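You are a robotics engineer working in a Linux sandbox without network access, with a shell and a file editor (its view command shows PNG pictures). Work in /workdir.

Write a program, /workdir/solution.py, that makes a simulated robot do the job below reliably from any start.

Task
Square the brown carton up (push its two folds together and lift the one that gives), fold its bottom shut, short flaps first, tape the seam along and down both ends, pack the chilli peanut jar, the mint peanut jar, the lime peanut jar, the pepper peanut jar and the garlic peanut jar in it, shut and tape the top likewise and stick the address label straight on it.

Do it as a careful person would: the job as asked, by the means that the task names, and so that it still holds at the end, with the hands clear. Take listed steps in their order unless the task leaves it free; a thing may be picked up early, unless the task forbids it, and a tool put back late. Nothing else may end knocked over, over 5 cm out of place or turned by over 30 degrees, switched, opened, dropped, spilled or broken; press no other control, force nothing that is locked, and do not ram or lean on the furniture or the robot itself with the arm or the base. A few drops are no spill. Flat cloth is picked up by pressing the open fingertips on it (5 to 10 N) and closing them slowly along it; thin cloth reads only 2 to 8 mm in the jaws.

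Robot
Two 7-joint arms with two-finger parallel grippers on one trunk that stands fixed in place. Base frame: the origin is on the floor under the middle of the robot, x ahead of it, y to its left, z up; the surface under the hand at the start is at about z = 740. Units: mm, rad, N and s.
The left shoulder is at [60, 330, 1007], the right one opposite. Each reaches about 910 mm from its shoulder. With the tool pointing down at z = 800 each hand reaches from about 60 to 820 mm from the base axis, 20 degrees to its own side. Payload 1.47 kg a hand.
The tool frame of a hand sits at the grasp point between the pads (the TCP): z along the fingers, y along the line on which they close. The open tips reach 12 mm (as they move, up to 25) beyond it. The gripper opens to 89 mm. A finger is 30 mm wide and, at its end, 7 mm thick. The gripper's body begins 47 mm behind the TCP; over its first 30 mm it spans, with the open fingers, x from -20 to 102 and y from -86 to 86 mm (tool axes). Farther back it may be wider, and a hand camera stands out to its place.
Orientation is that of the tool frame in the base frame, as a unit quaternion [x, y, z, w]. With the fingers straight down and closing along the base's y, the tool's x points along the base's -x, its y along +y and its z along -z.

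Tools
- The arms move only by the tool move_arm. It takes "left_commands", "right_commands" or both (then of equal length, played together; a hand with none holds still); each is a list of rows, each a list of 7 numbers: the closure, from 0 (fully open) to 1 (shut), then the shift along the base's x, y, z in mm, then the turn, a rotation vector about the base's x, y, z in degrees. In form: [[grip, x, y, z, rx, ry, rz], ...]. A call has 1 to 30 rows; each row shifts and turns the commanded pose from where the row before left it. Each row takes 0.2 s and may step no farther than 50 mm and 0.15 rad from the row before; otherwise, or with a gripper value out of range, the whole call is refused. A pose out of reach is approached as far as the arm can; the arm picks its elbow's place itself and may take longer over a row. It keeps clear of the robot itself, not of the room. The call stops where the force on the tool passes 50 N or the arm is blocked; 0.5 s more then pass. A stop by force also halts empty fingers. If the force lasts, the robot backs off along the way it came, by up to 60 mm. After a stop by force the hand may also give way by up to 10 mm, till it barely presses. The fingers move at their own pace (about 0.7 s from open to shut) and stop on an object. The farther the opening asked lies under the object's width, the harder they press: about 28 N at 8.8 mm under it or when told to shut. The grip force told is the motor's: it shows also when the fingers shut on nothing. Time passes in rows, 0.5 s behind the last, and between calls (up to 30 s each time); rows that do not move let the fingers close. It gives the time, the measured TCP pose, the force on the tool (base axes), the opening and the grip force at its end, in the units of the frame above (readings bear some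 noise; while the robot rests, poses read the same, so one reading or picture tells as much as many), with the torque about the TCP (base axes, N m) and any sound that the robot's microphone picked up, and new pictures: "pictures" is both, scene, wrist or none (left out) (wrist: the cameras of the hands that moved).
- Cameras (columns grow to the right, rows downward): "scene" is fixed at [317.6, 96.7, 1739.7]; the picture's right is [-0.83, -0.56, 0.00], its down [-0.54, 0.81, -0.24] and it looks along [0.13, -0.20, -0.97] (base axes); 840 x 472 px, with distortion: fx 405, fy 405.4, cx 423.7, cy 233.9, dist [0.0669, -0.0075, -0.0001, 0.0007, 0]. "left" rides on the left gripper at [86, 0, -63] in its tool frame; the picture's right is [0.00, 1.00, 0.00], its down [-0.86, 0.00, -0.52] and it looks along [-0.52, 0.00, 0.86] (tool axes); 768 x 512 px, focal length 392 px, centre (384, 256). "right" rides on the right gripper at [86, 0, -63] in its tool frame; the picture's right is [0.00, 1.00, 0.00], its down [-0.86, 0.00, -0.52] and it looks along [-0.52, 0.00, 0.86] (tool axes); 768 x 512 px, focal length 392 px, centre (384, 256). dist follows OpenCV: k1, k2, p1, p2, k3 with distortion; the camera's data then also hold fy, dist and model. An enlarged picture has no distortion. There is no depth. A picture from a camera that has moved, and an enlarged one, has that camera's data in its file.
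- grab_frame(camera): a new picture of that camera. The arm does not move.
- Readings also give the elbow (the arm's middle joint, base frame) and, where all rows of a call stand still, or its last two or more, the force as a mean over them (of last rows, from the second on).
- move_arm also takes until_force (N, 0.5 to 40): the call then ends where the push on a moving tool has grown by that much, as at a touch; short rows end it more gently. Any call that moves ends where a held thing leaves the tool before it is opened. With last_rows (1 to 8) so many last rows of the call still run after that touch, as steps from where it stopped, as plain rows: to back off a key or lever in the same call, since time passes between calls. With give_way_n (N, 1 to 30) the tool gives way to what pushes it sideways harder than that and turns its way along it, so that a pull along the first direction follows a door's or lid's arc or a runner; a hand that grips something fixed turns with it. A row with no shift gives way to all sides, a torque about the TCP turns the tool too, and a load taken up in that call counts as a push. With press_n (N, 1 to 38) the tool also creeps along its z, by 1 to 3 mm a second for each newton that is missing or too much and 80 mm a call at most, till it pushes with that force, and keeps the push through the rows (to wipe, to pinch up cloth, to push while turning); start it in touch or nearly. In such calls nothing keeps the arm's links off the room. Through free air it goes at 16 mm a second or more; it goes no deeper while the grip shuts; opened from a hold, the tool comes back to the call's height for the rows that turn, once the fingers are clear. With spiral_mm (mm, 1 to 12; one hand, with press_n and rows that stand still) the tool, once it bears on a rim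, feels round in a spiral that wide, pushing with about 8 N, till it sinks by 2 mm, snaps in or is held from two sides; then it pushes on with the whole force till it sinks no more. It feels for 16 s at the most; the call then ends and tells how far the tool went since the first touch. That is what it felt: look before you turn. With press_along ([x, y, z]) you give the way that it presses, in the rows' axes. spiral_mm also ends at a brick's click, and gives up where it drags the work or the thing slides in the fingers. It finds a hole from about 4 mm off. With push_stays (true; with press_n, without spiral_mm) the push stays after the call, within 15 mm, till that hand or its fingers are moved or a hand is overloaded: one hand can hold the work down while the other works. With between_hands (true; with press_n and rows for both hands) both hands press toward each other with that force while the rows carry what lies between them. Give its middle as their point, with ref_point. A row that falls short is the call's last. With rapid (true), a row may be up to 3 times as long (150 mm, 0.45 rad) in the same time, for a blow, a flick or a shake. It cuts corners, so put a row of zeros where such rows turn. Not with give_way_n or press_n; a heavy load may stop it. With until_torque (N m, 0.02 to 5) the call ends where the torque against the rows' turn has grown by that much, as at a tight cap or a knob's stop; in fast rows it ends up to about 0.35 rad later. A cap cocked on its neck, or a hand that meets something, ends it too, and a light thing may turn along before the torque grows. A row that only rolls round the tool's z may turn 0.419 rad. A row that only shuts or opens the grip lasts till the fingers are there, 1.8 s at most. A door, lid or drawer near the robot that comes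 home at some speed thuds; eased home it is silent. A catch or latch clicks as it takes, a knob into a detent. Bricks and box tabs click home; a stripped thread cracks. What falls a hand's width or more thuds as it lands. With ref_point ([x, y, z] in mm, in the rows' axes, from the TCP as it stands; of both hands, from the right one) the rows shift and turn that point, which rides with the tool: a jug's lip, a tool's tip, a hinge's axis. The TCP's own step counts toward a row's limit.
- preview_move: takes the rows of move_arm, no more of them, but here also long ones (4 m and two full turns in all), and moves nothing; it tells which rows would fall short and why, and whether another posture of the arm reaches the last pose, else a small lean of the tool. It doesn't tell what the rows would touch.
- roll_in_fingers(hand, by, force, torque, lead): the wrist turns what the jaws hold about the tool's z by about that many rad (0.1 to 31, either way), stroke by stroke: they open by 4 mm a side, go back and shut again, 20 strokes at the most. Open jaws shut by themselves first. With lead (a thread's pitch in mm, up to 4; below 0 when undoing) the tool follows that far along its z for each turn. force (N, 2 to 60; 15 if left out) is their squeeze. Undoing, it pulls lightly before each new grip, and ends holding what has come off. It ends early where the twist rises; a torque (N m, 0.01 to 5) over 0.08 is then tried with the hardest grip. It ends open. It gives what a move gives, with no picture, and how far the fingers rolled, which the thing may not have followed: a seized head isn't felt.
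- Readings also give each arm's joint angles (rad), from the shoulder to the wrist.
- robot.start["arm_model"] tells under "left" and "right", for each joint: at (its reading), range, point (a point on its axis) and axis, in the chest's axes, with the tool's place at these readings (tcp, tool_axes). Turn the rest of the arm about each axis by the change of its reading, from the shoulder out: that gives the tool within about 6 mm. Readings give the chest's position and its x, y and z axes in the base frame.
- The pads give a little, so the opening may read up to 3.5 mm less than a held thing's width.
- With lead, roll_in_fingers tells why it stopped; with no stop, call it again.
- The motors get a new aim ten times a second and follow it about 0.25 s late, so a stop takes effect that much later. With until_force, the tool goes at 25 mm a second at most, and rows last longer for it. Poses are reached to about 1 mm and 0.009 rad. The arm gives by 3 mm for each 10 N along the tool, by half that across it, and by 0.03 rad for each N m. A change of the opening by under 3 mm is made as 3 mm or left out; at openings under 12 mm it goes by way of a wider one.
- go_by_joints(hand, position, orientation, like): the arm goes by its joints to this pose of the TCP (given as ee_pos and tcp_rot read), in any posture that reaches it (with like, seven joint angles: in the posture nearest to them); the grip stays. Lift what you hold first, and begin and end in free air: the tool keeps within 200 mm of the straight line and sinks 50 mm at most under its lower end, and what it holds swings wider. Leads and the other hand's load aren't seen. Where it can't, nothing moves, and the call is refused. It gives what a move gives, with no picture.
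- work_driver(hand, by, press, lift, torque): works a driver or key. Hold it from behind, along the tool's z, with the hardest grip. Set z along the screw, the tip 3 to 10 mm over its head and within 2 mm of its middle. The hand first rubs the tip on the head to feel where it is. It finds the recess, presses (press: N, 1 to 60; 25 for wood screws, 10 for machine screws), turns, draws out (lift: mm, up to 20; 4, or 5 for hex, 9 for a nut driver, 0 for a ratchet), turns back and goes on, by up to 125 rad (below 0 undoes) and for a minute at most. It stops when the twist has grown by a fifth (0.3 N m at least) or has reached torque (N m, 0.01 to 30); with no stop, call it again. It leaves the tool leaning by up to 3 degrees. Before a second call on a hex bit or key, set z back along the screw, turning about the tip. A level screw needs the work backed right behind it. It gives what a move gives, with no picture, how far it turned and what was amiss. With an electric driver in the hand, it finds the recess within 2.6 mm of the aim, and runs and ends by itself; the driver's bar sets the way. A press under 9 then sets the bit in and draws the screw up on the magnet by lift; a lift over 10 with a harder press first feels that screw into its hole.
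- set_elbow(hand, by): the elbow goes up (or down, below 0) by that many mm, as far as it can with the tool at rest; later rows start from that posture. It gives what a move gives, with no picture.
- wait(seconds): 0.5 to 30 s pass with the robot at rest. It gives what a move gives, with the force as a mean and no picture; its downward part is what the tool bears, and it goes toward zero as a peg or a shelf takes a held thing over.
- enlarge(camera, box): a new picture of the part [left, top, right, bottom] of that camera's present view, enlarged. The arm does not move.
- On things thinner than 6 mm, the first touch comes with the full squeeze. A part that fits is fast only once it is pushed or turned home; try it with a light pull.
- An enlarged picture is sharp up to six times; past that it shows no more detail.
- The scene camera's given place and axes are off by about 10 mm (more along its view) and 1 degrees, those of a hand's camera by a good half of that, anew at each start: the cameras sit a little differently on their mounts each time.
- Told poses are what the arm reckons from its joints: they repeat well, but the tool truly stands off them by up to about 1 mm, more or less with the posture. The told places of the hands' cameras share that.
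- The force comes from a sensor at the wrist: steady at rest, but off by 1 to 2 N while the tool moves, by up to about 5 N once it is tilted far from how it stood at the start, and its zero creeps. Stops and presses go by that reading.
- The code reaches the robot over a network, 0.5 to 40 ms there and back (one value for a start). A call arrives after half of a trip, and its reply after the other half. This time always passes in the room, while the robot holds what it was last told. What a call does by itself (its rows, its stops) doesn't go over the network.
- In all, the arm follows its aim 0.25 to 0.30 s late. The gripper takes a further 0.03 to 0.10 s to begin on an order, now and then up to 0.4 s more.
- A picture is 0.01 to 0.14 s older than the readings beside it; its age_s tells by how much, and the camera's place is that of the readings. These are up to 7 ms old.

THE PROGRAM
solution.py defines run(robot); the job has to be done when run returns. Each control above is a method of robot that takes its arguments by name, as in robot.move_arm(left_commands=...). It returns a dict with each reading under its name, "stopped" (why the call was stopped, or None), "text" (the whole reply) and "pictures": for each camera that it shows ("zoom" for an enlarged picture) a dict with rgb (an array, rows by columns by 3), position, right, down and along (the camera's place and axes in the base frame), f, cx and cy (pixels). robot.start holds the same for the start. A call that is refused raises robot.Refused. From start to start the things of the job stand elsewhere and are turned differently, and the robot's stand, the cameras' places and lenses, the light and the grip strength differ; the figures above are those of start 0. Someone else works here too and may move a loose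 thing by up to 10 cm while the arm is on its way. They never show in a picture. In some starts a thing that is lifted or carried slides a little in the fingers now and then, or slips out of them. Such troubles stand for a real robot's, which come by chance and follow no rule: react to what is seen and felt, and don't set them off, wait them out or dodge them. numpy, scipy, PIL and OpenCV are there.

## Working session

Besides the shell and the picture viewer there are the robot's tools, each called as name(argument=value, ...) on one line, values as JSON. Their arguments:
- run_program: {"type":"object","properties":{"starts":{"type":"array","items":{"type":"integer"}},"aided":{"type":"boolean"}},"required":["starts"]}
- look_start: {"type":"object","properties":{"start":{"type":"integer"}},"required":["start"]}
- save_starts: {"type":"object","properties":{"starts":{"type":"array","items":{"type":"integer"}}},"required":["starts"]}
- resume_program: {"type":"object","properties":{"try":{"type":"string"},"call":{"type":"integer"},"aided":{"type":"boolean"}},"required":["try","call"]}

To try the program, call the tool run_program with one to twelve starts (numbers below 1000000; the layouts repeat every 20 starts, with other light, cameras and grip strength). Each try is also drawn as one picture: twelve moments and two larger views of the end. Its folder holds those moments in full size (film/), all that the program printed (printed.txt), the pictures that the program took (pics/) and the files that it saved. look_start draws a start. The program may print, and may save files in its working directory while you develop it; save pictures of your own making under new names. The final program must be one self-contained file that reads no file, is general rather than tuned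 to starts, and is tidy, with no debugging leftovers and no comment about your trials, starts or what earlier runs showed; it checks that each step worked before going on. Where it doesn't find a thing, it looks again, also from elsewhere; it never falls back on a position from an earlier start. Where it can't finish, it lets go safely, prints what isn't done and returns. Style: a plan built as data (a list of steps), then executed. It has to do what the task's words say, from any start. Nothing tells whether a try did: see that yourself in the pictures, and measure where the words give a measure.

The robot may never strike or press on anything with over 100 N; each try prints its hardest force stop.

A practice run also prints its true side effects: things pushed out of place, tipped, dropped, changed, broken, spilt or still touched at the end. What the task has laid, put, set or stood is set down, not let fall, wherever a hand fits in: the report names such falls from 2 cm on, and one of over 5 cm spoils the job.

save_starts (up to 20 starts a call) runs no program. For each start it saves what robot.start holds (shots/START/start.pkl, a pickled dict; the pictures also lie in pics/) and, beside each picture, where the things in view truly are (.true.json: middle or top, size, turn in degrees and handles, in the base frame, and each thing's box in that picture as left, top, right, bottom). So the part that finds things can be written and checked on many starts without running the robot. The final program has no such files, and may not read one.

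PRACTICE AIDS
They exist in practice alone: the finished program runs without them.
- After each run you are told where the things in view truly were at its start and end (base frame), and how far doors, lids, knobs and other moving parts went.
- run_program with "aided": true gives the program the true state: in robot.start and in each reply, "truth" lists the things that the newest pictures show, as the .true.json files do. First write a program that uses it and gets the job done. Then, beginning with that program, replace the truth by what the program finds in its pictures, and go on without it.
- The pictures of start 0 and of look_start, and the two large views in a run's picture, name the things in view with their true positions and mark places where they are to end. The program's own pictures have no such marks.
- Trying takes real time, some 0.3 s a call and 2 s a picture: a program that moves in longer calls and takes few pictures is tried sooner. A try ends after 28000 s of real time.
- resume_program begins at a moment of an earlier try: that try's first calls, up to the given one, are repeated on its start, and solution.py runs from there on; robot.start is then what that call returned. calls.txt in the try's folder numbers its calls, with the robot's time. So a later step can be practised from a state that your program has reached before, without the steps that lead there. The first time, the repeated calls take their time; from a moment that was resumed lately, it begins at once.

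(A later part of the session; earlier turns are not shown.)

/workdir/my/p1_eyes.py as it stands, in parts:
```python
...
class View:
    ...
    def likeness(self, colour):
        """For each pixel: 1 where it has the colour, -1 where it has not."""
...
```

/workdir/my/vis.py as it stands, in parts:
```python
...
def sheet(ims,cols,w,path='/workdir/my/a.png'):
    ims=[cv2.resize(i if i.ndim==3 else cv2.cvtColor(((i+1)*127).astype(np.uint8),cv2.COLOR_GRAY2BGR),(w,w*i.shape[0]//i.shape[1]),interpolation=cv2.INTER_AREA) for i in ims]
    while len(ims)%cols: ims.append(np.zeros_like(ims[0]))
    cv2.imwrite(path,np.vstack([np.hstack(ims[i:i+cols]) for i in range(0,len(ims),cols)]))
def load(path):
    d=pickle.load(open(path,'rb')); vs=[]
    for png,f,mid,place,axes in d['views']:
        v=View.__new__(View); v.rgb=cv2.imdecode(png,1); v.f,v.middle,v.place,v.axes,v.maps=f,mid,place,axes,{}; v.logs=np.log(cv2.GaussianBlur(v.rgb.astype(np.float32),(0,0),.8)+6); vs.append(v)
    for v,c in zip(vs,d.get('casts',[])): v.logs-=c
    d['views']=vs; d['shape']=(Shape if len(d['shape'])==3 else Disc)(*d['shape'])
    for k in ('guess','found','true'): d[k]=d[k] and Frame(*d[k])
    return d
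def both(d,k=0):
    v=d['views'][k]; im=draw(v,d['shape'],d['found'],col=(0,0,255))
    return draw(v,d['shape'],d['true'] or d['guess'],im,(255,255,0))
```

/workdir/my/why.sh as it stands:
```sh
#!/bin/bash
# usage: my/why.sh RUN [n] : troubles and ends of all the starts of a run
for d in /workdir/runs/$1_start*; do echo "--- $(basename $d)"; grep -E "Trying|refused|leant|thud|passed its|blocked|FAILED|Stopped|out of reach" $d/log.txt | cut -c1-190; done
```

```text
truly, at the start (base frame, mm): brown carton middle [469.0, -143.0, 742.0], turned -87.0 degrees; chilli peanut jar middle [374.0, 161.0, 788.0], turned -97.0 degrees; brown carton inside top [424.0, -145.0, 838.0], turned -87.0 degrees; mint peanut jar middle [423.0, 71.0, 788.0], turned -88.0 degrees; lime peanut jar middle [466.0, 164.0, 788.0], turned -79.0 degrees; pepper peanut jar middle [515.0, 74.0, 788.0], turned -97.0 degrees; garlic peanut jar middle [558.0, 167.0, 788.0], turned -88.0 degrees; address label middle [682.0, 132.0, 815.0], turned -108.0 degrees; brown carton left bottom flap middle [373.0, -128.0, 749.0], turned to 0.0 degrees (shut 90.0, open 0.0); brown carton front bottom flap middle [370.0, -148.0, 742.0], turned to 0.0 degrees (shut 90.0, open 0.0); brown carton left wall middle [467.0, -123.0, 749.0], turned to 2.0 degrees (shut 90.0, open 0.0); jar board middle [467.0, 118.0, 745.0], turned -88.0 degrees; brown carton left top flap middle [562.0, -118.0, 749.0], turned to 0.0 degrees (shut 90.0, open 0.0); brown carton front top flap middle [567.0, -138.0, 742.0], turned to 0.0 degrees (shut 90.0, open 0.0); brown carton back bottom flap middle [380.0, -338.0, 752.0], turned to 0.0 degrees (shut 90.0, open 0.0); brown carton back wall middle [479.0, -333.0, 752.0],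 turned to 178.0 degrees (shut 90.0, open 0.0)
truly, at the end (base frame, mm): brown carton middle [446.0, -223.0, 792.0], turned 137.0 degrees; address label middle [479.0, -181.0, 845.0], turned -133.0 degrees; brown carton front top flap middle [479.0, -188.0, 843.0], turned to 90.1 degrees (shut 90.0, open 0.0); brown carton left top flap middle [559.0, -198.0, 839.0], turned to 89.9 degrees (shut 90.0, open 0.0); brown carton back top flap middle [541.0, -112.0, 843.0], turned to 90.1 degrees (shut 90.0, open 0.0); brown carton right top flap middle [461.0, -102.0, 839.0], turned to 89.9 degrees (shut 90.0, open 0.0); brown carton right wall middle [425.0, -70.0, 792.0], turned to 88.0 degrees (shut 90.0, open 0.0); brown carton left wall middle [596.0, -230.0, 792.0], turned to 88.0 degrees (shut 90.0, open 0.0); brown carton back wall middle [574.0, -77.0, 792.0], turned to 92.0 degrees (shut 90.0, open 0.0); jar board middle [467.0, 118.0, 745.0], turned -88.0 degrees; label feeder middle [706.0, 124.0, 777.0], turned -108.0 degrees; leaflet middle [838.0, -217.0, 873.0], turned -76.0 degrees; red tape gun middle [505.0, -557.0, 769.0], turned 8.0 degrees
truly, parts that move: brown carton left bottom flap turns from 90 (shut) to 0 (open) degrees: 0 at the start, -0.2 to 90 on the way, 89.8 at the end; brown carton front bottom flap turns from 90 (shut) to 0 (open) degrees: 0 at the start, -7.7 to 90.3 on the way, 90 at the end; brown carton left wall turns from 90 (shut) to 0 (open) degrees: 2 at the start, 2 to 128.2 on the way, 88 at the end; brown carton left top flap turns from 90 (shut) to 0 (open) degrees: 0 at the start, -0.4 to 90.3 on the way, 89.9 at the end; brown carton front top flap turns from 90 (shut) to 0 (open) degrees: 0 at the start, -0.8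 to 90.3 on the way, 90.1 at the end; brown carton back bottom flap turns from 90 (shut) to 0 (open) degrees: 0 at the start, -7.4 to 90.3 on the way, 90 at the end; brown carton back wall turns from 90 (shut) to 0 (open) degrees: 178 at the start, 51.8 to 178 on the way, 92 at the end; brown carton back top flap turns from 90 (shut) to 0 (open) degrees: 0 at the start, 0 to 90.3 on the way, 90.1 at the end

start 11: the program ran to its end; ended at 773 s after 418 calls; force stops 0; side effects: none; picture: runs/073_start11/film.png
truly, at the start (base frame, mm): brown carton middle [483.0, -135.0, 742.0], turned -77.0 degrees; chilli peanut jar middle [364.0, 183.0, 788.0], turned -106.0 degrees; brown carton inside top [439.0, -145.0, 838.0], turned -77.0 degrees; mint peanut jar middle [399.0, 86.0, 788.0], turned -97.0 degrees; lime peanut jar middle [456.0, 171.0, 788.0], turned -88.0 degrees; pepper peanut jar middle [490.0, 75.0, 788.0], turned -106.0 degrees; garlic peanut jar middle [547.0, 160.0, 788.0], turned -97.0 degrees; address label middle [702.0, 68.0, 815.0], turned -88.0 degrees; jar board middle [450.0, 126.0, 745.0], turned -97.0 degrees; brown carton left bottom flap middle [386.0, -137.0, 749.0], turned to 0.0 degrees (shut 90.0, open 0.0); brown carton front bottom flap middle [387.0, -157.0, 742.0], turned to 0.0 degrees (shut 90.0, open 0.0); brown carton left wall middle [479.0, -116.0, 749.0], turned to 2.0 degrees (shut 90.0, open 0.0); brown carton left top flap middle [571.0, -95.0, 749.0], turned to 0.0 degrees (shut 90.0, open 0.0); brown carton front top flap middle [579.0, -114.0, 742.0], turned to 0.0 degrees (shut 90.0, open 0.0); brown carton back bottom flap middle [428.0, -342.0, 752.0], turned to 0.0 degrees (shut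 90.0, open 0.0); brown carton back wall middle [525.0, -321.0, 752.0], turned to 178.0 degrees (shut 90.0, open 0.0)
truly, at the end (base frame, mm): brown carton middle [445.0, -223.0, 792.0], turned 136.0 degrees; address label middle [477.0, -183.0, 845.0], turned -134.0 degrees; brown carton front top flap middle [478.0, -188.0, 843.0], turned to 90.1 degrees (shut 90.0, open 0.0); brown carton left top flap middle [558.0, -200.0, 839.0], turned to 89.9 degrees (shut 90.0, open 0.0); brown carton back top flap middle [541.0, -114.0, 843.0], turned to 90.1 degrees (shut 90.0, open 0.0); brown carton right top flap middle [461.0, -103.0, 839.0], turned to 89.9 degrees (shut 90.0, open 0.0); brown carton right wall middle [425.0, -70.0, 792.0], turned to 88.0 degrees (shut 90.0, open 0.0); brown carton left wall middle [594.0, -232.0, 792.0], turned to 88.0 degrees (shut 90.0, open 0.0); brown carton back wall middle [574.0, -79.0, 792.0], turned to 92.0 degrees (shut 90.0, open 0.0); jar board middle [450.0, 126.0, 745.0], turned -97.0 degrees; label feeder middle [728.0, 69.0, 777.0], turned -88.0 degrees; red tape gun middle [479.0, -537.0, 769.0], turned 0.0 degrees; leaflet middle [883.0, -246.0, 873.0], turned -93.0 degrees
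truly, parts that move: brown carton left bottom flap turns from 90 (shut) to 0 (open) degrees: 0 at the start, -0.4 to 90 on the way, 89.8 at the end; brown carton front bottom flap turns from 90 (shut) to 0 (open) degrees: 0 at the start, -6.1 to 90.3 on the way, 90 at the end; brown carton left wall turns from 90 (shut) to 0 (open) degrees: 2 at the start, 2 to 128.2 on the way, 88 at the end; brown carton left top flap turns from 90 (shut) to 0 (open) degrees: 0 at the start, -0.5 to 91.2 on the way, 89.9 at the end; brown carton front top flap turns from 90 (shut) to 0 (open) degrees: 0 at the start, -0.9 to 90.3 on the way, 90.1 at the end; brown carton back bottom flap turns from 90 (shut) to 0 (open) degrees: 0 at the start, -5.9 to 90.3 on the way, 90 at the end; brown carton back wall turns from 90 (shut) to 0 (open) degrees: 178 at the start, 51.8 to 178 on the way, 92 at the end; brown carton back top flap turns from 90 (shut) to 0 (open) degrees: 0 at the start, 0 to 90.3 on the way, 90.1 at the end

start 14: the program ran to its end; ended at 769 s after 410 calls; force stops 0; side effects: none; picture: runs/073_start14/film.png
truly, at the start (base frame, mm): brown carton middle [452.0, -151.0, 742.0], turned -76.0 degrees; chilli peanut jar middle [343.0, 166.0, 788.0], turned -99.0 degrees; brown carton inside top [409.0, -161.0, 838.0], turned -76.0 degrees; mint peanut jar middle [389.0, 74.0, 788.0], turned -90.0 degrees; lime peanut jar middle [435.0, 166.0, 788.0], turned -81.0 degrees; pepper peanut jar middle [481.0, 74.0, 788.0], turned -99.0 degrees; garlic peanut jar middle [527.0, 166.0, 788.0], turned -90.0 degrees; address label middle [695.0, 72.0, 815.0], turned -90.0 degrees; brown carton left wall middle [448.0, -131.0, 749.0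], turned to 2.0 degrees (shut 90.0, open 0.0); brown carton left bottom flap middle [355.0, -153.0, 749.0], turned to 0.0 degrees (shut 90.0, open 0.0); brown carton front bottom flap middle [356.0, -174.0, 742.0], turned to 0.0 degrees (shut 90.0, open 0.0); jar board middle [435.0, 120.0, 745.0], turned -90.0 degrees; brown carton left top flap middle [540.0, -109.0, 749.0], turned to 0.0 degrees (shut 90.0, open 0.0); brown carton front top flap middle [549.0, -128.0, 742.0], turned to 0.0 degrees (shut 90.0, open 0.0); brown carton back wall middle [497.0, -335.0, 752.0], turned to 178.0 degrees (shut 90.0, open 0.0); brown carton back bottom flap middle [401.0, -358.0, 752.0], turned to 0.0 degrees (shut 90.0, open 0.0)
truly, at the end (base frame, mm): brown carton middle [448.0, -224.0, 792.0], turned 137.0 degrees; address label middle [483.0, -183.0, 845.0], turned -133.0 degrees; brown carton front top flap middle [481.0, -188.0, 843.0], turned to 90.1 degrees (shut 90.0, open 0.0); brown carton left top flap middle [561.0, -199.0, 839.0], turned to 89.9 degrees (shut 90.0, open 0.0); brown carton back top flap middle [542.0, -113.0, 843.0], turned to 90.2 degrees (shut 90.0, open 0.0); brown carton right top flap middle [462.0, -103.0, 839.0], turned to 89.9 degrees (shut 90.0, open 0.0); brown carton right wall middle [426.0, -71.0, 792.0], turned to 88.0 degrees (shut 90.0, open 0.0); brown carton left wall middle [597.0, -230.0, 792.0], turned to 88.0 degrees (shut 90.0, open 0.0); brown carton back wall middle [575.0, -78.0, 792.0], turned to 92.0 degrees (shut 90.0, open 0.0); jar board middle [435.0, 120.0, 745.0], turned -90.0 degrees; label feeder middle [721.0, 72.0, 777.0], turned -90.0 degrees; leaflet middle [856.0, -216.0, 873.0], turned -90.0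 degrees; red tape gun middle [485.0, -539.0, 769.0], turned -1.0 degrees
truly, parts that move: brown carton left wall turns from 90 (shut) to 0 (open) degrees: 2 at the start, 2 to 128.1 on the way, 88 at the end; brown carton left bottom flap turns from 90 (shut) to 0 (open) degrees: 0 at the start, 0 to 90 on the way, 89.8 at the end; brown carton front bottom flap turns from 90 (shut) to 0 (open) degrees: 0 at the start, -5.8 to 90.3 on the way, 90 at the end; brown carton left top flap turns from 90 (shut) to 0 (open) degrees: 0 at the start, 0 to 91 on the way, 89.9 at the end; brown carton front top flap turns from 90 (shut) to 0 (open) degrees: 0 at the start, -0.4 to 90.3 on the way, 90.1 at the end; brown carton back wall turns from 90 (shut) to 0 (open) degrees: 178 at the start, 51.9 to 178 on the way, 92 at the end; brown carton back bottom flap turns from 90 (shut) to 0 (open) degrees: 0 at the start, -5.4 to 90.3 on the way, 90 at the end; brown carton back top flap turns from 90 (shut) to 0 (open) degrees: 0 at the start, 0 to 90.3 on the way, 90.2 at the end
```

```bash
cd /workdir; my/why.sh 073; echo; echo ==== 41; head -60 runs/073_start41/log.txt | cut -c1-200
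```

```text
--- 073_start11
--- 073_start14
--- 073_start16
   [263 move_arm] heard: thud | stopped in row 7 (left hand): the held thing left the tool
Trying again: the pepper jar has slipped out of the fingers.
   refused it found no way there; nothing moved [0.64, 0.6, 0.45, 1.16, -0.56, 1.39, -1.69]
FAILED tape its top | the roller is not to be seen over the seam
Stopped: the roller is not to be seen over the seam.
--- 073_start30
   refused it found no way there; nothing moved [0.65, 0.6, 0.45, 1.17, -0.56, 1.38, -1.7]
--- 073_start33
   refused it found no way there; nothing moved [0.64, 0.58, 0.45, 1.19, -0.56, 1.36, -1.72]
--- 073_start41
FAILED stand it bottom up | the carton is not between the hands
Stopped: the carton is not between the hands.
--- 073_start42
   [255 move_arm] heard: thud | stopped in row 7 (left hand): the held thing left the tool
Trying again: the pepper jar has slipped out of the fingers.
FAILED pack the pepper peanut jar | the pepper jar is not to be seen
Stopped: the pepper jar is not to be seen.
--- 073_start43
--- 073_start45
--- 073_start46
--- 073_start50
   refused it found no way there; nothing moved [0.65, 0.6, 0.45, 1.16, -0.56, 1.39, -1.68]
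--- 073_start9
   refused it found no way there; nothing moved [0.64, 0.6, 0.45, 1.16, -0.56, 1.37, -1.73]

==== 41
   mount [1.73, -4.26, 1.94, -0.41, 0.21, 0.11] 199 [-0.   0.1  0.  -0.1]
   mount [1.56, -3.64, -7.68, -0.31, -0.93, 0.21] 284 [-0.1  0.3  0.  -0.3]
[7] see flat carton [ 506.6 -118.   740. ] 4.2 fit 0.97 moved 35 err [ 0.6 -1.1  0. ] 0.2 6.2s
[7] see tape gun [ 384.9 -546.3  769. ] -6.2 fit 0.80 moved 26 err [-0.1 -0.3  0. ] -0.2 13.2s
[7] see address label [691.4  70.2 815. ] -1.4 fit 0.67 moved 30 err [ 1.4 -0.8  0. ] -0.4 2.6s
[7] see chilli jar [388. 188. 750.] 0.0 fit 0.89 moved 92 err [ 1. -1.  0.] 0.0 0.2s
[7] see mint jar [420.  91. 750.] 0.0 fit 0.83 moved 56 err [2. 0. 0.] 0.0 0.2s
[7] see lime jar [479. 174. 750.] 0.0 fit 0.89 moved 48 err [ 1. -1.  0.] 0.0 0.2s
[7] see pepper jar [510.  76. 750.] 0.0 fit 0.83 moved 74 err [ 1. -1.  0.] 0.0 0.2s
[7] see garlic jar [569. 160. 750.] 0.0 fit 0.83 moved 113 err [ 0. -1.  0.] 0.0 0.2s
== 0 find the things 7 t 14 [0.35, 0.38, 0.01, 1.3, 0.02, 1.38, -0.34] [0.03, 0.21, -0.34, 1.58, 0.46, 1.3, -1.46]
[14] see flat carton [ 507.6 -114.6  740. ] 4.3 fit 0.77 moved 4 err [1.8 2.3 0. ] 0.3 0.6s
   lane 5
[19] squeeze 7.0 l p[  5.9 106.7  36.5] F[-1.  -3.6 12.6] w0.0 r p[   5.  -306.2   29. ] F[ 0.3 -0.8  0.3] w0.0
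[20] squeeze 11.0 l p[  6.  103.6  35.2] F[-0.9 -2.2 12. ] w0.0 r p[   5.1 -303.6   30. ] F[ 0.2 -3.7  2.3] w0.0
[21] squeeze 15.0 l p[  5.4 100.9  32.6] F[-0.9 -2.   8.9] w0.0 r p[   5.5 -298.9   29.4] F[ 0.3 -2.4  1.9] w0.0
[22] squeeze 19.0 l p[  5.7 100.8  32.1] F[-4.4  5.6 12. ] w0.0 r p[   5.2 -298.7   29.4] F[ 1.4 -7.8  1.6] w0.0
[23] lift 10 l p[ 4.4 96.  56.2] F[ 0.1 -0.  -0.3] w0.0 r p[   4.4 -288.1   28.2] F[-0.8 -2.5  0.2] w0.0
[24] lift 20 l p[ 4.5 92.2 89.6] F[0.2 0.3 0.1] w0.0 r p[   4.  -285.5   28.8] F[-0.5 -3.5  0.3] w0.0
[25] lift 30 l p[  4.4  89.9 120.4] F[ 0.3  0.2 -0.5] w0.0 r p[   5.6 -277.4   30.4] F[-1.  -2.8  1. ] w0.0
[26] lift 40 l p[  4.8  90.8 146.9] F[-0.2  0.4  0.1] w0.0 r p[   5.4 -260.5   31.4] F[ 0.1 -0.2  0.1] w0.0
[27] lift 50 l p[  4.3  91.7 169.6] F[ 0.4  0.8 -0.3] w0.0 r p[   5.2 -236.6   32.4] F[ 0.2 -2.6 -0.5] w0.0
[28] lift 60 l p[  4.5  95.6 186.2] F[ 0.1  0.4 -0. ] w0.0 r p[   5.3 -208.3   31.7] F[-0.4 -2.8 -0.2] w0.0
[29] lift 70 l p[  4.9  90.8 198.2] F[ 0.4 -0.1  0.4] w0.0 r p[   6.1 -187.7   31.6] F[-0.2 -3.5  0. ] w0.0
[30] lift 80 l p[  4.4  59.3 203.1] F[-0.2  0.2 -0.2] w0.0 r p[   5.7 -190.6   29.9] F[-0.4 -1.9  0.2] w0.0
[31] lift 90 l p[  4.4  27.9 202.5] F[-0.1  0.5  0.3] w0.0 r p[   6.5 -193.8   27.8] F[-0.6 -0.6  2. ] w0.0
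[31] along 50.4 l p[  4.4  27.9 202.5] F[-0.1  0.5  0.3] w0.0 r p[   6.5 -193.8   27.8] F[-0.6 -0.6  2. ] w0.0
   [34 move_arm] stopped in row 3 (right hand): touch (hand on the other arm)
== 1 open the flat carton 44 t 84 [0.46, 0.3, 0.21, 1.68, -0.1, 1.19, 0.78] [-0.12, 0.0, 0.26, 2.04, 0.62, 1.14, 1.36]
[49] half 93.5 l p[  2.2 117.1   9.1] F[ 0.  -0.1  0. ] w0.0 r p[   3.1 -117.     8.6] F[ 0.  -0.1 -0.1] w0.0
[50] half 90.5 l p[  1.9 113.7   8.9] F[-0.1 -0.   0.1] w0.0 r p[   2.9 -114.6    8.4] F[-0.1 -0.1  0. ] w0.0
[51] half 87.5 l p[  2.3 111.1   9. ] F[ 0.1 -0.1  0.2] w0.0 r p[   2.3 -110.8    8.3] F[-0.1 -0.2 -0.1] w0.0
[52] half 84.5 l p[  2.1 108.    8.8] F[0.2 0.4 0.2] w0.0 r p[   2.6 -107.6    8.4] F[ 0.  -0.1  0.1] w0.0
[53] half 81.5 l p[  2.6 104.8   8.9] F[ 0.2  0.4 -0. ] w0.0 r p[   2.6 -104.9    8.5] F[ 0.1  0.1 -0. ] w0.0
[54] half 78.5 l p[  2.2 101.9   8.7] F[-0.  -0.2  0.1] w0.0 r p[   2.7 -101.8    8.4] F[ 0.  -0.2  0. ] w0.0
FAILED stand it bottom up | the carton is not between the hands
[54]  l p[507.8 -87.6 866.7] F[ 0.  -0.2  0.1] w0.0 r p[ 523.5 -290.7  866.4] F[ 0.1 -0.1  0. ] w0.0
   q [0.16, 0.51, 0.43, 1.94, 1.26, 0.72, -0.3] [-0.4, 0.5, 0.13, 1.87, 0.75, 1.45, -0.57]
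   [57] in [466, 23, 839]  Bb=0 Fb=-0 Rb=-0 Bt=0 Ft=-0 Rt=-0 Bw=178 Lw=2 Rw=2
Stopped: the carton is not between the hands.
Not done: stand it bottom up; square the carton for shutting its bottom; fold its bottom shut; take the tape gun; tape its bottom; put the tape gun back; turn it over; draw it near the jars; make room
```

```bash
cd /workdir; echo ==== 16; tail -48 runs/073_start16/log.txt | cut -c1-200; echo ==== 42; tail -22 runs/073_start42/log.txt | cut -c1-200
```

```text
==== 16
Trying again: the pepper jar has slipped out of the fingers.
   facing pepper -160.00880769186244 105 6.8
[268] see pepper jar [508.  75. 750.] 0.0 fit 0.61 moved 2 err [-2.  1.  0.] 0.0 0.0s
[269] see pepper jar [508.  75. 750.] 0.0 fit 0.62 moved 0 err [-2.  1.  0.] 0.0 0.0s
[269] see garlic jar [554. 166. 750.] 0.0 fit 0.25 moved 4 err [-3.  0.  0.] 0.0 0.0s
[272] lifted l p[508.6  75.  818.2] F[-0.1 -0.1 -1.5] w51.4
   refused it found no way there; nothing moved [0.64, 0.6, 0.45, 1.16, -0.56, 1.39, -1.69]
[276] see carton [ 437.3 -137.1  838. ] -71.4 fit 0.93 moved 2 err [-2.5 -1.4  0. ] -0.4 0.2s
   [279 move_arm] stopped in row 13 (left hand): touch
[279] touch l p[ 503.8 -147.9  795.6] F[0.2 0.1 1.1] w51.4
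[283] see pepper jar [ 503.1 -148.6  748. ] -70.0 fit 0.65 moved 1 err [ 0.5 -3.3  1. ] 0.0 0.0s
== 14 pack the pepper peanut jar 283 t 516 [0.65, 0.6, 0.44, 1.16, -0.56, 1.39, -1.68] [-0.13, -0.3, 0.0, 2.18, 0.07, 1.15, -0.51]
   facing garlic 19.991192308137542 0 11.5
[287] see garlic jar [558. 165. 750.] 0.0 fit 0.78 moved 2 err [ 1. -1.  0.] 0.0 0.0s
[288] see garlic jar [558. 165. 750.] 0.0 fit 0.78 moved 0 err [ 1. -1.  0.] 0.0 0.0s
[291] lifted l p[557.9 165.3 818.4] F[-0.  -0.4 -0.9] w52.2
[294] see carton [ 437.5 -138.1  838. ] -69.4 fit 0.85 moved 2 err [-1.5 -1.6  0. ] 1.6 0.2s
   [297 move_arm] stopped in row 13 (left hand): touch
[297] touch l p[ 401.4 -185.2  795.3] F[ 0.2 -0.1  1.1] w52.2
[301] see garlic jar [ 400.7 -185.8  748. ] -70.0 fit 0.80 moved 1 err [ 0.7 -0.6  1. ] 0.0 0.0s
== 15 pack the garlic peanut jar 301 t 546 [0.66, 0.61, 0.41, 1.1, -0.04, 1.52, 1.36] [-0.13, -0.3, 0.0, 2.18, 0.07, 1.15, -0.51]
[307] see carton [ 438.7 -138.4  838. ] -71.9 fit 0.61 moved 3 err [-0.8 -0.6  0. ] -0.9 0.4s
[309] pinched l p[-117.5    2.7   75.9] F[-0.8  1.5  0.3] w3.7 r p[116.3   0.4  75.3] F[ 0.7 -1.2  0.5] w3.7
[310] drawn l p[-117.     2.    75.8] F[-1.8  3.7  1. ] w3.7 r p[117.7   0.5  75.4] F[ 0.9 -3.7 -0.6] w3.7
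[314] see carton [ 511.  -147.4  838. ] -42.7 fit 0.60 moved 1 err [ 0.6 -0.7  0. ] -0.7 0.5s
== 16 square the carton for shutting its top 314 t 565 [0.1, 0.26, 0.65, 1.7, 0.24, 1.23, -1.64] [0.05, 0.16, 0.11, 1.76, 0.08, 1.12, -0.71]
[319] short l p[-88.7  11.1  71.6] F[-4.2  1.9  2.6] w0.0 r p[ 80.  -15.1  74.5] F[ 3.5 -1.6  2.4] w0.0
[320] short l p[-67.5  10.8  33.3] F[-1.8  0.5  4. ] w0.0 r p[ 56.9 -23.7  33.1] F[1.1 1.4 3.2] w0.0
[321] spread l p[-67.3  10.7  26.5] F[-0.5  0.2  2.9] w0.0 r p[  0.7 -22.3  23.6] F[-0.5 -0.6  4.1] w72.9
[323] left long l p[-71.3  52.4  46. ] F[-1.5  3.3  6.1] w0.0 r p[  1.4 -22.5  24.5] F[-0.6 -0.6  4. ] w71.0
[325] right long l p[-71.3  50.5  34.3] F[-4.2  2.1 12.3] w0.0 r p[ 49.3 -42.5  37.9] F[-0.  -2.8  4.7] w0.0
[328] held l p[-68.2  -1.3  29.6] F[-9.   0.9 16.9] w0.0 r p[ 49.1 -42.3  35.1] F[-0.8 -3.8  9.1] w0.0
[329] right off l p[-68.   -1.2  29.6] F[-7.8  0.  17. ] w0.0 r p[  78.6 -152.4  173.6] F[-0.  -0.  -0.2] w0.0
== 17 fold its top shut 329 t 604 [0.51, 0.37, 0.34, 1.97, -0.26, 0.56, -1.31] [-0.09, -0.32, -0.1, 2.31, 0.49, 1.11, 1.88]
[333] see tape gun [ 410.8 -552.8  769. ] -0.9 fit 0.95 moved 1 err [-1.2 -0.8  0. ] 0.1 0.6s
[337] gun r p[ 455.5 -553.7  830.2] F[-0.1  0.1 -4.4] w21.8
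== 5 take the tape gun 339 t 627 [0.51, 0.37, 0.34, 1.97, -0.26, 0.56, -1.31] [0.11, 0.55, -0.6, 1.47, 1.4, 1.5, -1.32]
   seam [-0.   0.5  3.5] 0.75 0.348
[344] see roller [ 507.3 -139.3  873. ] -42.0 fit 0.39 moved 14  0.1s
   roller 0.39 aside 14.1 longer 8.0
FAILED tape its top | the roller is not to be seen over the seam
[344]  l p[ 460.3 -102.4  867.6] F[-5.2  5.9 19.2] w0.0 r p[ 576.1 -206.4 1050.2] F[0. 0. 0.] w21.8
   q [0.51, 0.37, 0.34, 1.98, -0.26, 0.56, -1.31] [0.49, -0.14, -0.48, 2.21, 1.11, 0.82, -1.41]
   [347] carton [448, -220, 792] yaw 138 tilt 90  Bt=90 Ft=90 Lt=90 Rt=90 Bw=92 Rw=88
Stopped: the roller is not to be seen over the seam.
[352] gun down r p[ 453.9 -554.2  773.2] F[-0.6 -0.9  8. ] w21.8
[355] see tape gun [ 414.4 -553.7  769. ] -0.9 fit 0.95 moved 4 err [-1.6 -0.7  0. ] 0.1 0.6s
Not done: tape its top; put the tape gun back; peel the address label off its feeder; stick it on the carton; rub it down.
==== 42
   [242 move_arm] stopped in row 13 (left hand): touch
[242] touch l p[417.8 -80.9 795.5] F[ 0.2 -0.2  0.9] w51.9
[246] see lime jar [417.3 -80.7 748. ] -71.8 fit 0.87 moved 0 err [0.8 0.1 1. ] 0.0 0.0s
== 13 pack the lime peanut jar 246 t 471 [0.54, 0.41, 0.45, 1.37, -0.22, 1.57, -0.26] [-0.13, -0.31, 0.0, 2.19, 0.08, 1.14, -0.5]
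   facing pepper -161.7674159697324 105 6.2
[250] see pepper jar [509.  66. 750.] 0.0 fit 0.68 moved 1 err [0. 1. 0.] 0.0 0.0s
[251] see pepper jar [509.  66. 750.] 0.0 fit 0.68 moved 0 err [0. 1. 0.] 0.0 0.0s
[251] see garlic jar [563. 152. 750.] 0.0 fit 0.35 moved 1 err [-2.  1.  0.] 0.0 0.0s
[254] lifted l p[508.5  66.4 817.6] F[-0.5 -0.2 -0.7] w51.6
   [255 move_arm] heard: thud | stopped in row 7 (left hand): the held thing left the tool
Trying again: the pepper jar has slipped out of the fingers.
   facing pepper -161.7674159697324 105 5.8
[260] see pepper jar [605. 132. 750.] 0.0 fit 0.30 moved 116 err [37. 59. 12.] 0.0 0.0s
[262] see pepper jar [520.  27. 750.] 0.0 fit 0.26 moved 41 err [-48. -46.  12.] 0.0 0.0s
[264] see pepper jar [586. 112. 750.] 0.0 fit 0.27 moved 90 err [18. 39. 12.] 0.0 0.0s
[266] see pepper jar [613. 140. 750.] 0.0 fit 0.24 moved 128 err [45. 67. 12.] 0.0 0.0s
FAILED pack the pepper peanut jar | the pepper jar is not to be seen
[266]  l p[ 559.5   66.4 1007.8] F[-0.2 -0.3 -0.5] w70.5 r p[ 475.1 -369.1 1037.8] F[-0.4  0.2  0.3] w56.1
   q [0.41, 0.49, 0.22, 1.25, -0.25, 1.6, 2.46] [-0.13, -0.31, 0.0, 2.19, 0.08, 1.14, -0.5]
   [269] carton [342, -174, 792] yaw 108 tilt 90  Bt=1 Ft=1 Lt=-0 Rt=-0 Bw=92 Lw=88 Rw=88
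Stopped: the pepper jar is not to be seen.
Not done: pack the pepper peanut jar; pack the garlic peanut jar; square the carton for shutting its top; fold its top shut; take the tape gun; tape its top; put the tape gun back; peel the address la
```

```bash
cd /workdir; grep -E "roller [0-9]" runs/073*/log.txt | awk '{print $1,$3,$5,$7}' | sed 's/runs.073_//; s/.log.txt://' | tr '\n' ';'; echo; grep -E "squeeze|see flat" runs/073*/log.txt runs/072*/log.txt | grep -v "\[7\]" | sed 's/runs.07._//; s/.log.txt://' | cut -c1-150; python3 - <<E
exec(open('/workdir/my/vis.py').read())
d=load('runs/073_start16/see_344_roller.pkl'); e=load('runs/073_start41/see_014_flat.pkl'); f=load('runs/073_start42/see_262_pepper.pkl')
sheet([both(d),d['views'][0].likeness('dark'),both(e,0),both(e,1),both(f), cv2.imread(sorted(glob.glob('runs/073_start42/pics/*left.png'))[-1])],2,768)
E
```

```text
start11 0.73 6.9 3.4;start11 0.98 -1.3 -1.4;start11 0.69 5.7 6.0;start11 0.98 -0.1 -1.3;start14 0.62 11.7 5.5;start14 0.99 -1.4 -0.9;start14 0.87 7.8 4.8;start14 0.98 2.7 -0.3;start16 0.6 5.0 6.6;start16 0.98 -2.9 -3.2;start16 0.39 14.1 8.0;start30 0.74 5.5 4.3;start30 0.99 0.1 -1.8;start30 0.87 9.0 4.6;start30 0.98 -2.2 0.4;start33 0.8 2.6 3.1;start33 0.99 -3.3 -2.9;start33 0.63 29.5 5.8;start33 0.98 -4.8 -3.2;start33 0.97 1.5 0.2;start42 0.79 10.4 5.7;start42 0.98 -2.2 -2.9;start43 0.75 3.8 5.3;start43 0.56 25.6 7.2;start43 0.98 -2.9 -5.4;start43 0.98 0.2 -1.1;start45 0.75 8.6 5.6;start45 0.98 -3.0 -1.7;start45 0.83 10.0 5.2;start45 0.98 -3.0 -2.9;start46 0.83 3.1 4.4;start46 0.71 7.6 6.3;start46 0.98 1.0 0.6;start46 0.98 -3.3 0.6;start50 0.82 5.5 4.3;start50 0.98 1.1 -0.3;start50 0.99 -3.5 -1.9;start50 0.73 10.6 5.5;start50 0.98 -2.5 -1.4;start9 0.72 13.3 6.1;start9 0.94 -2.3 -0.1;start9 0.93 -1.2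 -0.8;start9 0.71 10.7 6.0;start9 0.97 -1.1 -2.1;
start11[14] see flat carton [ 483.1 -132.4  740. ] 11.4 fit 0.69 moved 3 err [0.7 2.5 0. ] -1.6 1.8s
start11[19] squeeze 7.0 l p[ 21.1 117.7  26.8] F[-0.9  9.6  4.3] w0.0 r p[  18.8 -313.2   30.6] F[ -0.4 -11.2   2.6] w0.0
start11[20] squeeze 11.0 l p[ 21.5 117.4  26.8] F[-3.  16.5  7.9] w0.0 r p[  18.1 -313.1   30.7] F[  0.4 -16.    1.5] w0.0
start14[14] see flat carton [ 451.5 -147.6  740. ] 12.7 fit 0.74 moved 4 err [0.3 3.4 0. ] -1.3 0.9s
start14[19] squeeze 7.0 l p[ 31.3 118.9  26.4] F[-0.4 10.2  2.2] w0.0 r p[  29.3 -312.8   29.8] F[-0.1 -9.7  3. ] w0.0
start14[20] squeeze 10.9 l p[ 31.6 118.1  26.4] F[-2.  17.   6.4] w0.0 r p[  27.9 -312.7   30.2] F[  0.7 -15.4   1.1] w0.0
start16[14] see flat carton [ 474.3 -122.8  740. ] -0.9 fit 0.79 moved 3 err [-0.7  2.2  0. ] -0.9 0.7s
start16[19] squeeze 7.0 l p[  1.4 119.   26.5] F[-1.2 10.   3.7] w0.0 r p[   0.1 -312.8   30.2] F[ -1.5 -12.    4.7] w0.0
start16[20] squeeze 11.0 l p[  2.  119.   25.9] F[-1.3 15.   4.7] w0.0 r p[  -0.3 -312.5   30.7] F[ -1.1 -18.2   5. ] w0.0
start16[21] squeeze 12.5 l p[  2.3 119.   25.9] F[-1.6 16.6  5.3] w0.0 r p[  -0.6 -312.2   30.7] F[ -0.7 -19.9   4.6] w0.0
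start30[14] see flat carton [ 476.  -147.1  740. ] 23.6 fit 0.77 moved 4 err [-0.1  2.2  0. ] -1.4 2.6s
start30[19] squeeze 7.0 l p[  0.9 118.4  26.5] F[-0.5 12.3  6.4] w0.0 r p[  -2.1 -313.4   29.9] F[  0.5 -10.7   0.4] w0.0
start30[20] squeeze 9.8 l p[  1.  117.9  26.5] F[-1.8 17.7  9.1] w0.0 r p[  -3.2 -313.3   29.9] F[  0.3 -14.5   0.2] w0.0
start33[14] see flat carton [ 465.1 -136.1  740. ] -10.5 fit 0.77 moved 5 err [1.7 2.3 0. ] 0.5 0.8s
start33[19] squeeze 7.0 l p[  1.2 119.2  27.1] F[-0.5  8.6  2.9] w0.0 r p[   0.6 -311.7   29.6] F[ -0.1 -13.2   3.8] w0.0
start33[20] squeeze 11.0 l p[  1.6 119.4  27. ] F[-1.6 14.1  5. ] w0.0 r p[   0.5 -311.2   29.8] F[ -1.7 -19.8   6.6] w0.0
start33[21] squeeze 12.9 l p[  2.1 119.7  26.9] F[-1.8 16.6  5.5] w0.0 r p[   0.4 -310.8   29.8] F[ -1.7 -23.4   7.4] w0.0
start41[14] see flat carton [ 507.6 -114.6  740. ] 4.3 fit 0.77 moved 4 err [1.8 2.3 0. ] 0.3 0.6s
start41[19] squeeze 7.0 l p[  5.9 106.7  36.5] F[-1.  -3.6 12.6] w0.0 r p[   5.  -306.2   29. ] F[ 0.3 -0.8  0.3] w0.0
start41[20] squeeze 11.0 l p[  6.  103.6  35.2] F[-0.9 -2.2 12. ] w0.0 r p[   5.1 -303.6   30. ] F[ 0.2 -3.7  2.3] w0.0
start41[21] squeeze 15.0 l p[  5.4 100.9  32.6] F[-0.9 -2.   8.9] w0.0 r p[   5.5 -298.9   29.4] F[ 0.3 -2.4  1.9] w0.0
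start41[22] squeeze 19.0 l p[  5.7 100.8  32.1] F[-4.4  5.6 12. ] w0.0 r p[   5.2 -298.7   29.4] F[ 1.4 -7.8  1.6] w0.0
start42[14] see flat carton [ 467.4 -124.1  740. ] 4.8 fit 0.78 moved 3 err [0.7 2.9 0. ] -1.2 3.5s
start42[19] squeeze 7.0 l p[-29.5 118.1  26.7] F[0.  9.8 3. ] w0.0 r p[ -30.4 -312.5   31.1] F[ -0.6 -13.9   4. ] w0.0
start42[20] squeeze 11.0 l p[-28.7 118.1  26.8] F[-2.  17.5  6.8] w0.0 r p[ -30.9 -312.3   31.1] F[ -0.7 -20.1   5. ] w0.0
start43[14] see flat carton [ 451.9 -142.8  740. ] -10.1 fit 0.76 moved 6 err [3.3 3.8 0. ] -0.1 0.8s
start43[19] squeeze 7.0 l p[  2.4 119.7  27.6] F[-1.3 10.8  3.6] w0.0 r p[  -0.7 -311.3   29.4] F[ -0.8 -13.4   4.9] w0.0
start43[20] squeeze 10.6 l p[  3.1 119.7  27.5] F[-1.4 15.   4.4] w0.0 r p[  -1.1 -310.9   29.6] F[ -1.2 -20.2   6.2] w0.0
start43[21] squeeze 12.1 l p[  2.7 119.8  27.5] F[-1.4 17.4  5.5] w0.0 r p[  -0.8 -311.    29.7] F[ -1.6 -22.8   7.5] w0.0
start45[14] see flat carton [ 506.8 -146.   740. ] 5.5 fit 0.76 moved 3 err [1.1 2.9 0. ] 0.5 0.9s
start45[19] squeeze 7.0 l p[ 31.7 117.6  27.3] F[-0.1  9.   3.4] w0.0 r p[  28.5 -313.1   31.1] F[  0.2 -10.    4. ] w0.0
start45[20] squeeze 11.0 l p[ 32.1 117.3  27.3] F[-2.3 14.9  6.2] w0.0 r p[  28.2 -312.8   31.2] F[ -0.2 -15.3   4. ] w0.0
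start45[21] squeeze 12.5 l p[ 33.1 117.4  27.1] F[-3.2 17.9  7.4] w0.0 r p[  27.4 -312.8   31.1] F[ -0.2 -17.1   3.9] w0.0
start46[14] see flat carton [ 447.  -122.4  740. ] 12.1 fit 0.76 moved 3 err [-0.5  2.7  0. ] 1.1 0.7s
start46[19] squeeze 7.0 l p[ 31.1 118.2  26.4] F[-0.9 10.4  3.1] w0.0 r p[  29.3 -313.    31.2] F[ -0.2 -10.2   3.9] w0.0
start46[20] squeeze 10.8 l p[ 31.3 117.8  26.4] F[-2.3 16.2  6.4] w0.0 r p[  29.1 -312.7   31.2] F[ -0.1 -15.1   3.7] w0.0
start50[14] see flat carton [ 477.  -145.8  740. ] 25.2 fit 0.80 moved 6 err [1.3 2.9 0. ] 0.2 2.8s
start50[19] squeeze 7.0 l p[  0.1 118.1  26.6] F[-0.8 11.6  5.2] w0.0 r p[  -1.2 -312.8   30.5] F[-0.2 -9.8  0.7] w0.0
start50[20] squeeze 10.2 l p[  0.1 117.7  26.6] F[-1.  16.2  7.6] w0.0 r p[  -2.4 -312.9   30.7] F[  0.5 -14.5  -0.1] w0.0
start9[14] see flat carton [ 469.6 -139.4  740. ] 3.7 fit 0.81 moved 6 err [0.8 3.6 0. ] 0.7 0.6s
start9[19] squeeze 7.0 l p[-14.3 117.7  26.7] F[-1.1  9.   3. ] w0.0 r p[ -15.2 -313.    30.6] F[ -0.9 -12.    4.2] w0.0
start9[20] squeeze 11.0 l p[-14.2 117.5  26.4] F[-2.9 15.5  7.3] w0.0 r p[ -15.3 -312.7   30.9] F[  0.2 -18.9   2.6] w0.0
start9[21] squeeze 12.2 l p[-14.1 117.4  26.4] F[-3.1 17.2  8.2] w0.0 r p[ -15.3 -312.6   30.9] F[ -0.  -20.7   2.6] w0.0
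start40[14] see flat carton [ 466.2 -136.7  740. ] -0.8 fit 0.77 moved 4 err [1.2 3.2 0. ] -1.8 0.6s
start40[19] squeeze 7.0 l p[-12.6 119.4  26.3] F[-0.2  9.2  1.7] w0.0 r p[ -15.5 -311.3   31.8] F[ -0.8 -10.9   2.5] w0.0
start40[20] squeeze 11.0 l p[-12.1 119.1  26. ] F[-1.5 15.4  4.3] w0.0 r p[ -15.9 -310.9   32.1] F[ -0.9 -16.4   1.9] w0.0
start40[21] squeeze 12.3 l p[-11.8 118.9  25.9] F[-1.9 17.7  5.6] w0.0 r p[ -16.  -310.8   31.9] F[ -0.9 -18.7   1.8] w0.0
start41[14] see flat carton [ 507.5 -114.3  740. ] 2.5 fit 0.77 moved 4 err [1.7 2.6 0. ] -1.5 0.8s
start41[19] squeeze 7.0 l p[ 16.2 118.1  26.6] F[-0.9  9.5  2.8] w0.0 r p[  13.9 -312.6   32. ] F[ -0.5 -10.2   2.6] w0.0
start41[20] squeeze 11.0 l p[ 17.2 118.3  26.6] F[-2.2 14.9  5.6] w0.0 r p[  13.3 -312.5   32.1] F[  0.3 -15.8   1.3] w0.0
start41[21] squeeze 12.6 l p[ 17.3 118.   26.6] F[-2.4 17.4  6.5] w0.0 r p[  13.3 -312.4   32.1] F[ -0.1 -17.3   1.3] w0.0
start42[14] see flat carton [ 466.9 -124.2  740. ] 4.9 fit 0.79 moved 3 err [0.2 2.8 0. ] -1.1 0.8s
start42[19] squeeze 7.0 l p[-28.5 118.3  26.7] F[-0.1 10.2  4.4] w0.0 r p[ -30.6 -312.1   32.3] F[ -0.8 -11.8   1.8] w0.0
start42[20] squeeze 10.9 l p[-28.5 118.   26.7] F[-2.3 16.7  8.2] w0.0 r p[ -30.9 -311.9   32.3] F[  0.2 -17.5   0.9] w0.0
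start43[14] see flat carton [ 450.5 -144.5  740. ] -12.0 fit 0.75 moved 3 err [2.2 2.  0. ] -2.0 0.8s
start43[19] squeeze 7.0 l p[  0.8 120.   26.3] F[0.  9.2 1.3] w0.0 r p[  -0.2 -311.2   31.6] F[ -0.6 -11.6   2.2] w0.0
start43[20] squeeze 11.0 l p[  1.9 119.9  26. ] F[-0.8 15.3  4.3] w0.0 r p[  -1.  -310.7   32. ] F[ -1.  -19.1   3.6] w0.0
start43[21] squeeze 12.3 l p[  1.7 120.   26. ] F[-0.3 17.2  4.1] w0.0 r p[  -0.5 -310.5   32. ] F[ -1.7 -21.5   5.3] w0.0
start44[14] see flat carton [ 490.5 -132.   740. ] 11.6 fit 0.76 moved 4 err [1.  2.9 0. ] 0.6 0.7s
start44[19] squeeze 7.0 l p[ 30.  118.   26.8] F[-1.4 10.   3.2] w0.0 r p[  29.2 -312.9   32.4] F[ 0.5 -8.9  0.1] w0.0
start44[20] squeeze 11.0 l p[ 31.  117.1  26.5] F[-2.8 15.6  5.6] w0.0 r p[  27.4 -313.6   32.4] F[  0.3 -14.7  -0.1] w0.0
start44[21] squeeze 12.2 l p[ 31.1 117.   26.5] F[-3.  17.3  6.5] w0.0 r p[  27.1 -313.6   32.6] F[  0.4 -16.1  -0.1] w0.0
start45[14] see flat carton [ 505.7 -145.8  740. ] 5.7 fit 0.77 moved 4 err [-0.   3.2  0. ] 0.7 0.6s
start45[19] squeeze 7.0 l p[ 31.5 117.7  27.2] F[-1.4  9.5  4.4] w0.0 r p[  29.1 -312.6   32.5] F[ 0.7 -9.5  1.7] w0.0
start45[20] squeeze 11.0 l p[ 32.3 118.   27. ] F[-2.5 14.4  6.2] w0.0 r p[  28.3 -312.4   32.5] F[  1.  -14.7   1.5] w0.0
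start45[21] squeeze 12.8 l p[ 32.9 117.5  27. ] F[-3.2 17.5  7.6] w0.0 r p[  27.8 -312.5   32.5] F[  0.2 -16.1   1.7] w0.0
start46[14] see flat carton [ 447.5 -122.   740. ] 9.8 fit 0.76 moved 3 err [0. 3. 0.] -1.2 2.6s
start46[19] squeeze 7.0 l p[ 31.2 118.3  26.2] F[-1.3 10.5  3.3] w0.0 r p[  29.5 -312.4   32.2] F[-0.9 -9.9  2. ] w0.0
start46[20] squeeze 10.7 l p[ 31.6 118.   26.2] F[-2.  15.6  5.8] w0.0 r p[  28.6 -312.4   32.3] F[  0.2 -15.7   0.2] w0.0
start46[21] squeeze 11.9 l p[ 31.6 118.   26.3] F[-2.4 18.2  6.7] w0.0 r p[  28.5 -312.3   32.3] F[  0.2 -17.5   1.7] w0.0
start47[14] see flat carton [ 501.2 -155.1  740. ] -0.4 fit 0.81 moved 4 err [1.2 1.9 0. ] -1.4 0.8s
start47[19] squeeze 7.0 l p[-23.3 118.5  26.3] F[-0.8  9.4  4. ] w0.0 r p[ -25.6 -312.1   32.3] F[  0.1 -10.5   1.5] w0.0
start47[20] squeeze 11.0 l p[-22.7 118.5  26.4] F[-1.9 14.9  5.8] w0.0 r p[ -26.3 -311.9   32.4] F[ -0.4 -16.3   1.6] w0.0
start47[21] squeeze 12.6 l p[-22.5 118.4  26.4] F[-2.7 16.7  6.8] w0.0 r p[ -26.4 -311.8   32.4] F[  0.1 -18.    1.2] w0.0
start48[14] see flat carton [ 443.1 -129.2  740. ] 4.5 fit 0.78 moved 4 err [-0.7  1.8  0. ] -1.5 0.8s
start48[19] squeeze 7.0 l p[-14.  117.3  27. ] F[-1.2  9.3  4.5] w0.0 r p[ -15.8 -312.5   32.2] F[ -0.2 -12.    1.2] w0.0
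start48[20] squeeze 11.0 l p[-13.7 117.1  27. ] F[-2.5 16.6  7.8] w0.0 r p[ -16.7 -311.9   32. ] F[ -0.2 -19.1   0.8] w0.0
start50[14] see flat carton [ 476.7 -146.6  740. ] 23.4 fit 0.80 moved 5 err [0.8 2.3 0. ] -1.6 0.8s
start50[19] squeeze 7.0 l p[  0.9 118.   26.5] F[-0.3  9.9  3.5] w0.0 r p[  -1.4 -312.6   32. ] F[ -0.3 -10.1  -0.1] w0.0
start50[20] squeeze 11.0 l p[  1.2 117.3  26.5] F[-2.1 18.   7.5] w0.0 r p[  -3.2 -312.6   32.6] F[ -0.2 -14.9  -0.1] w0.0
```

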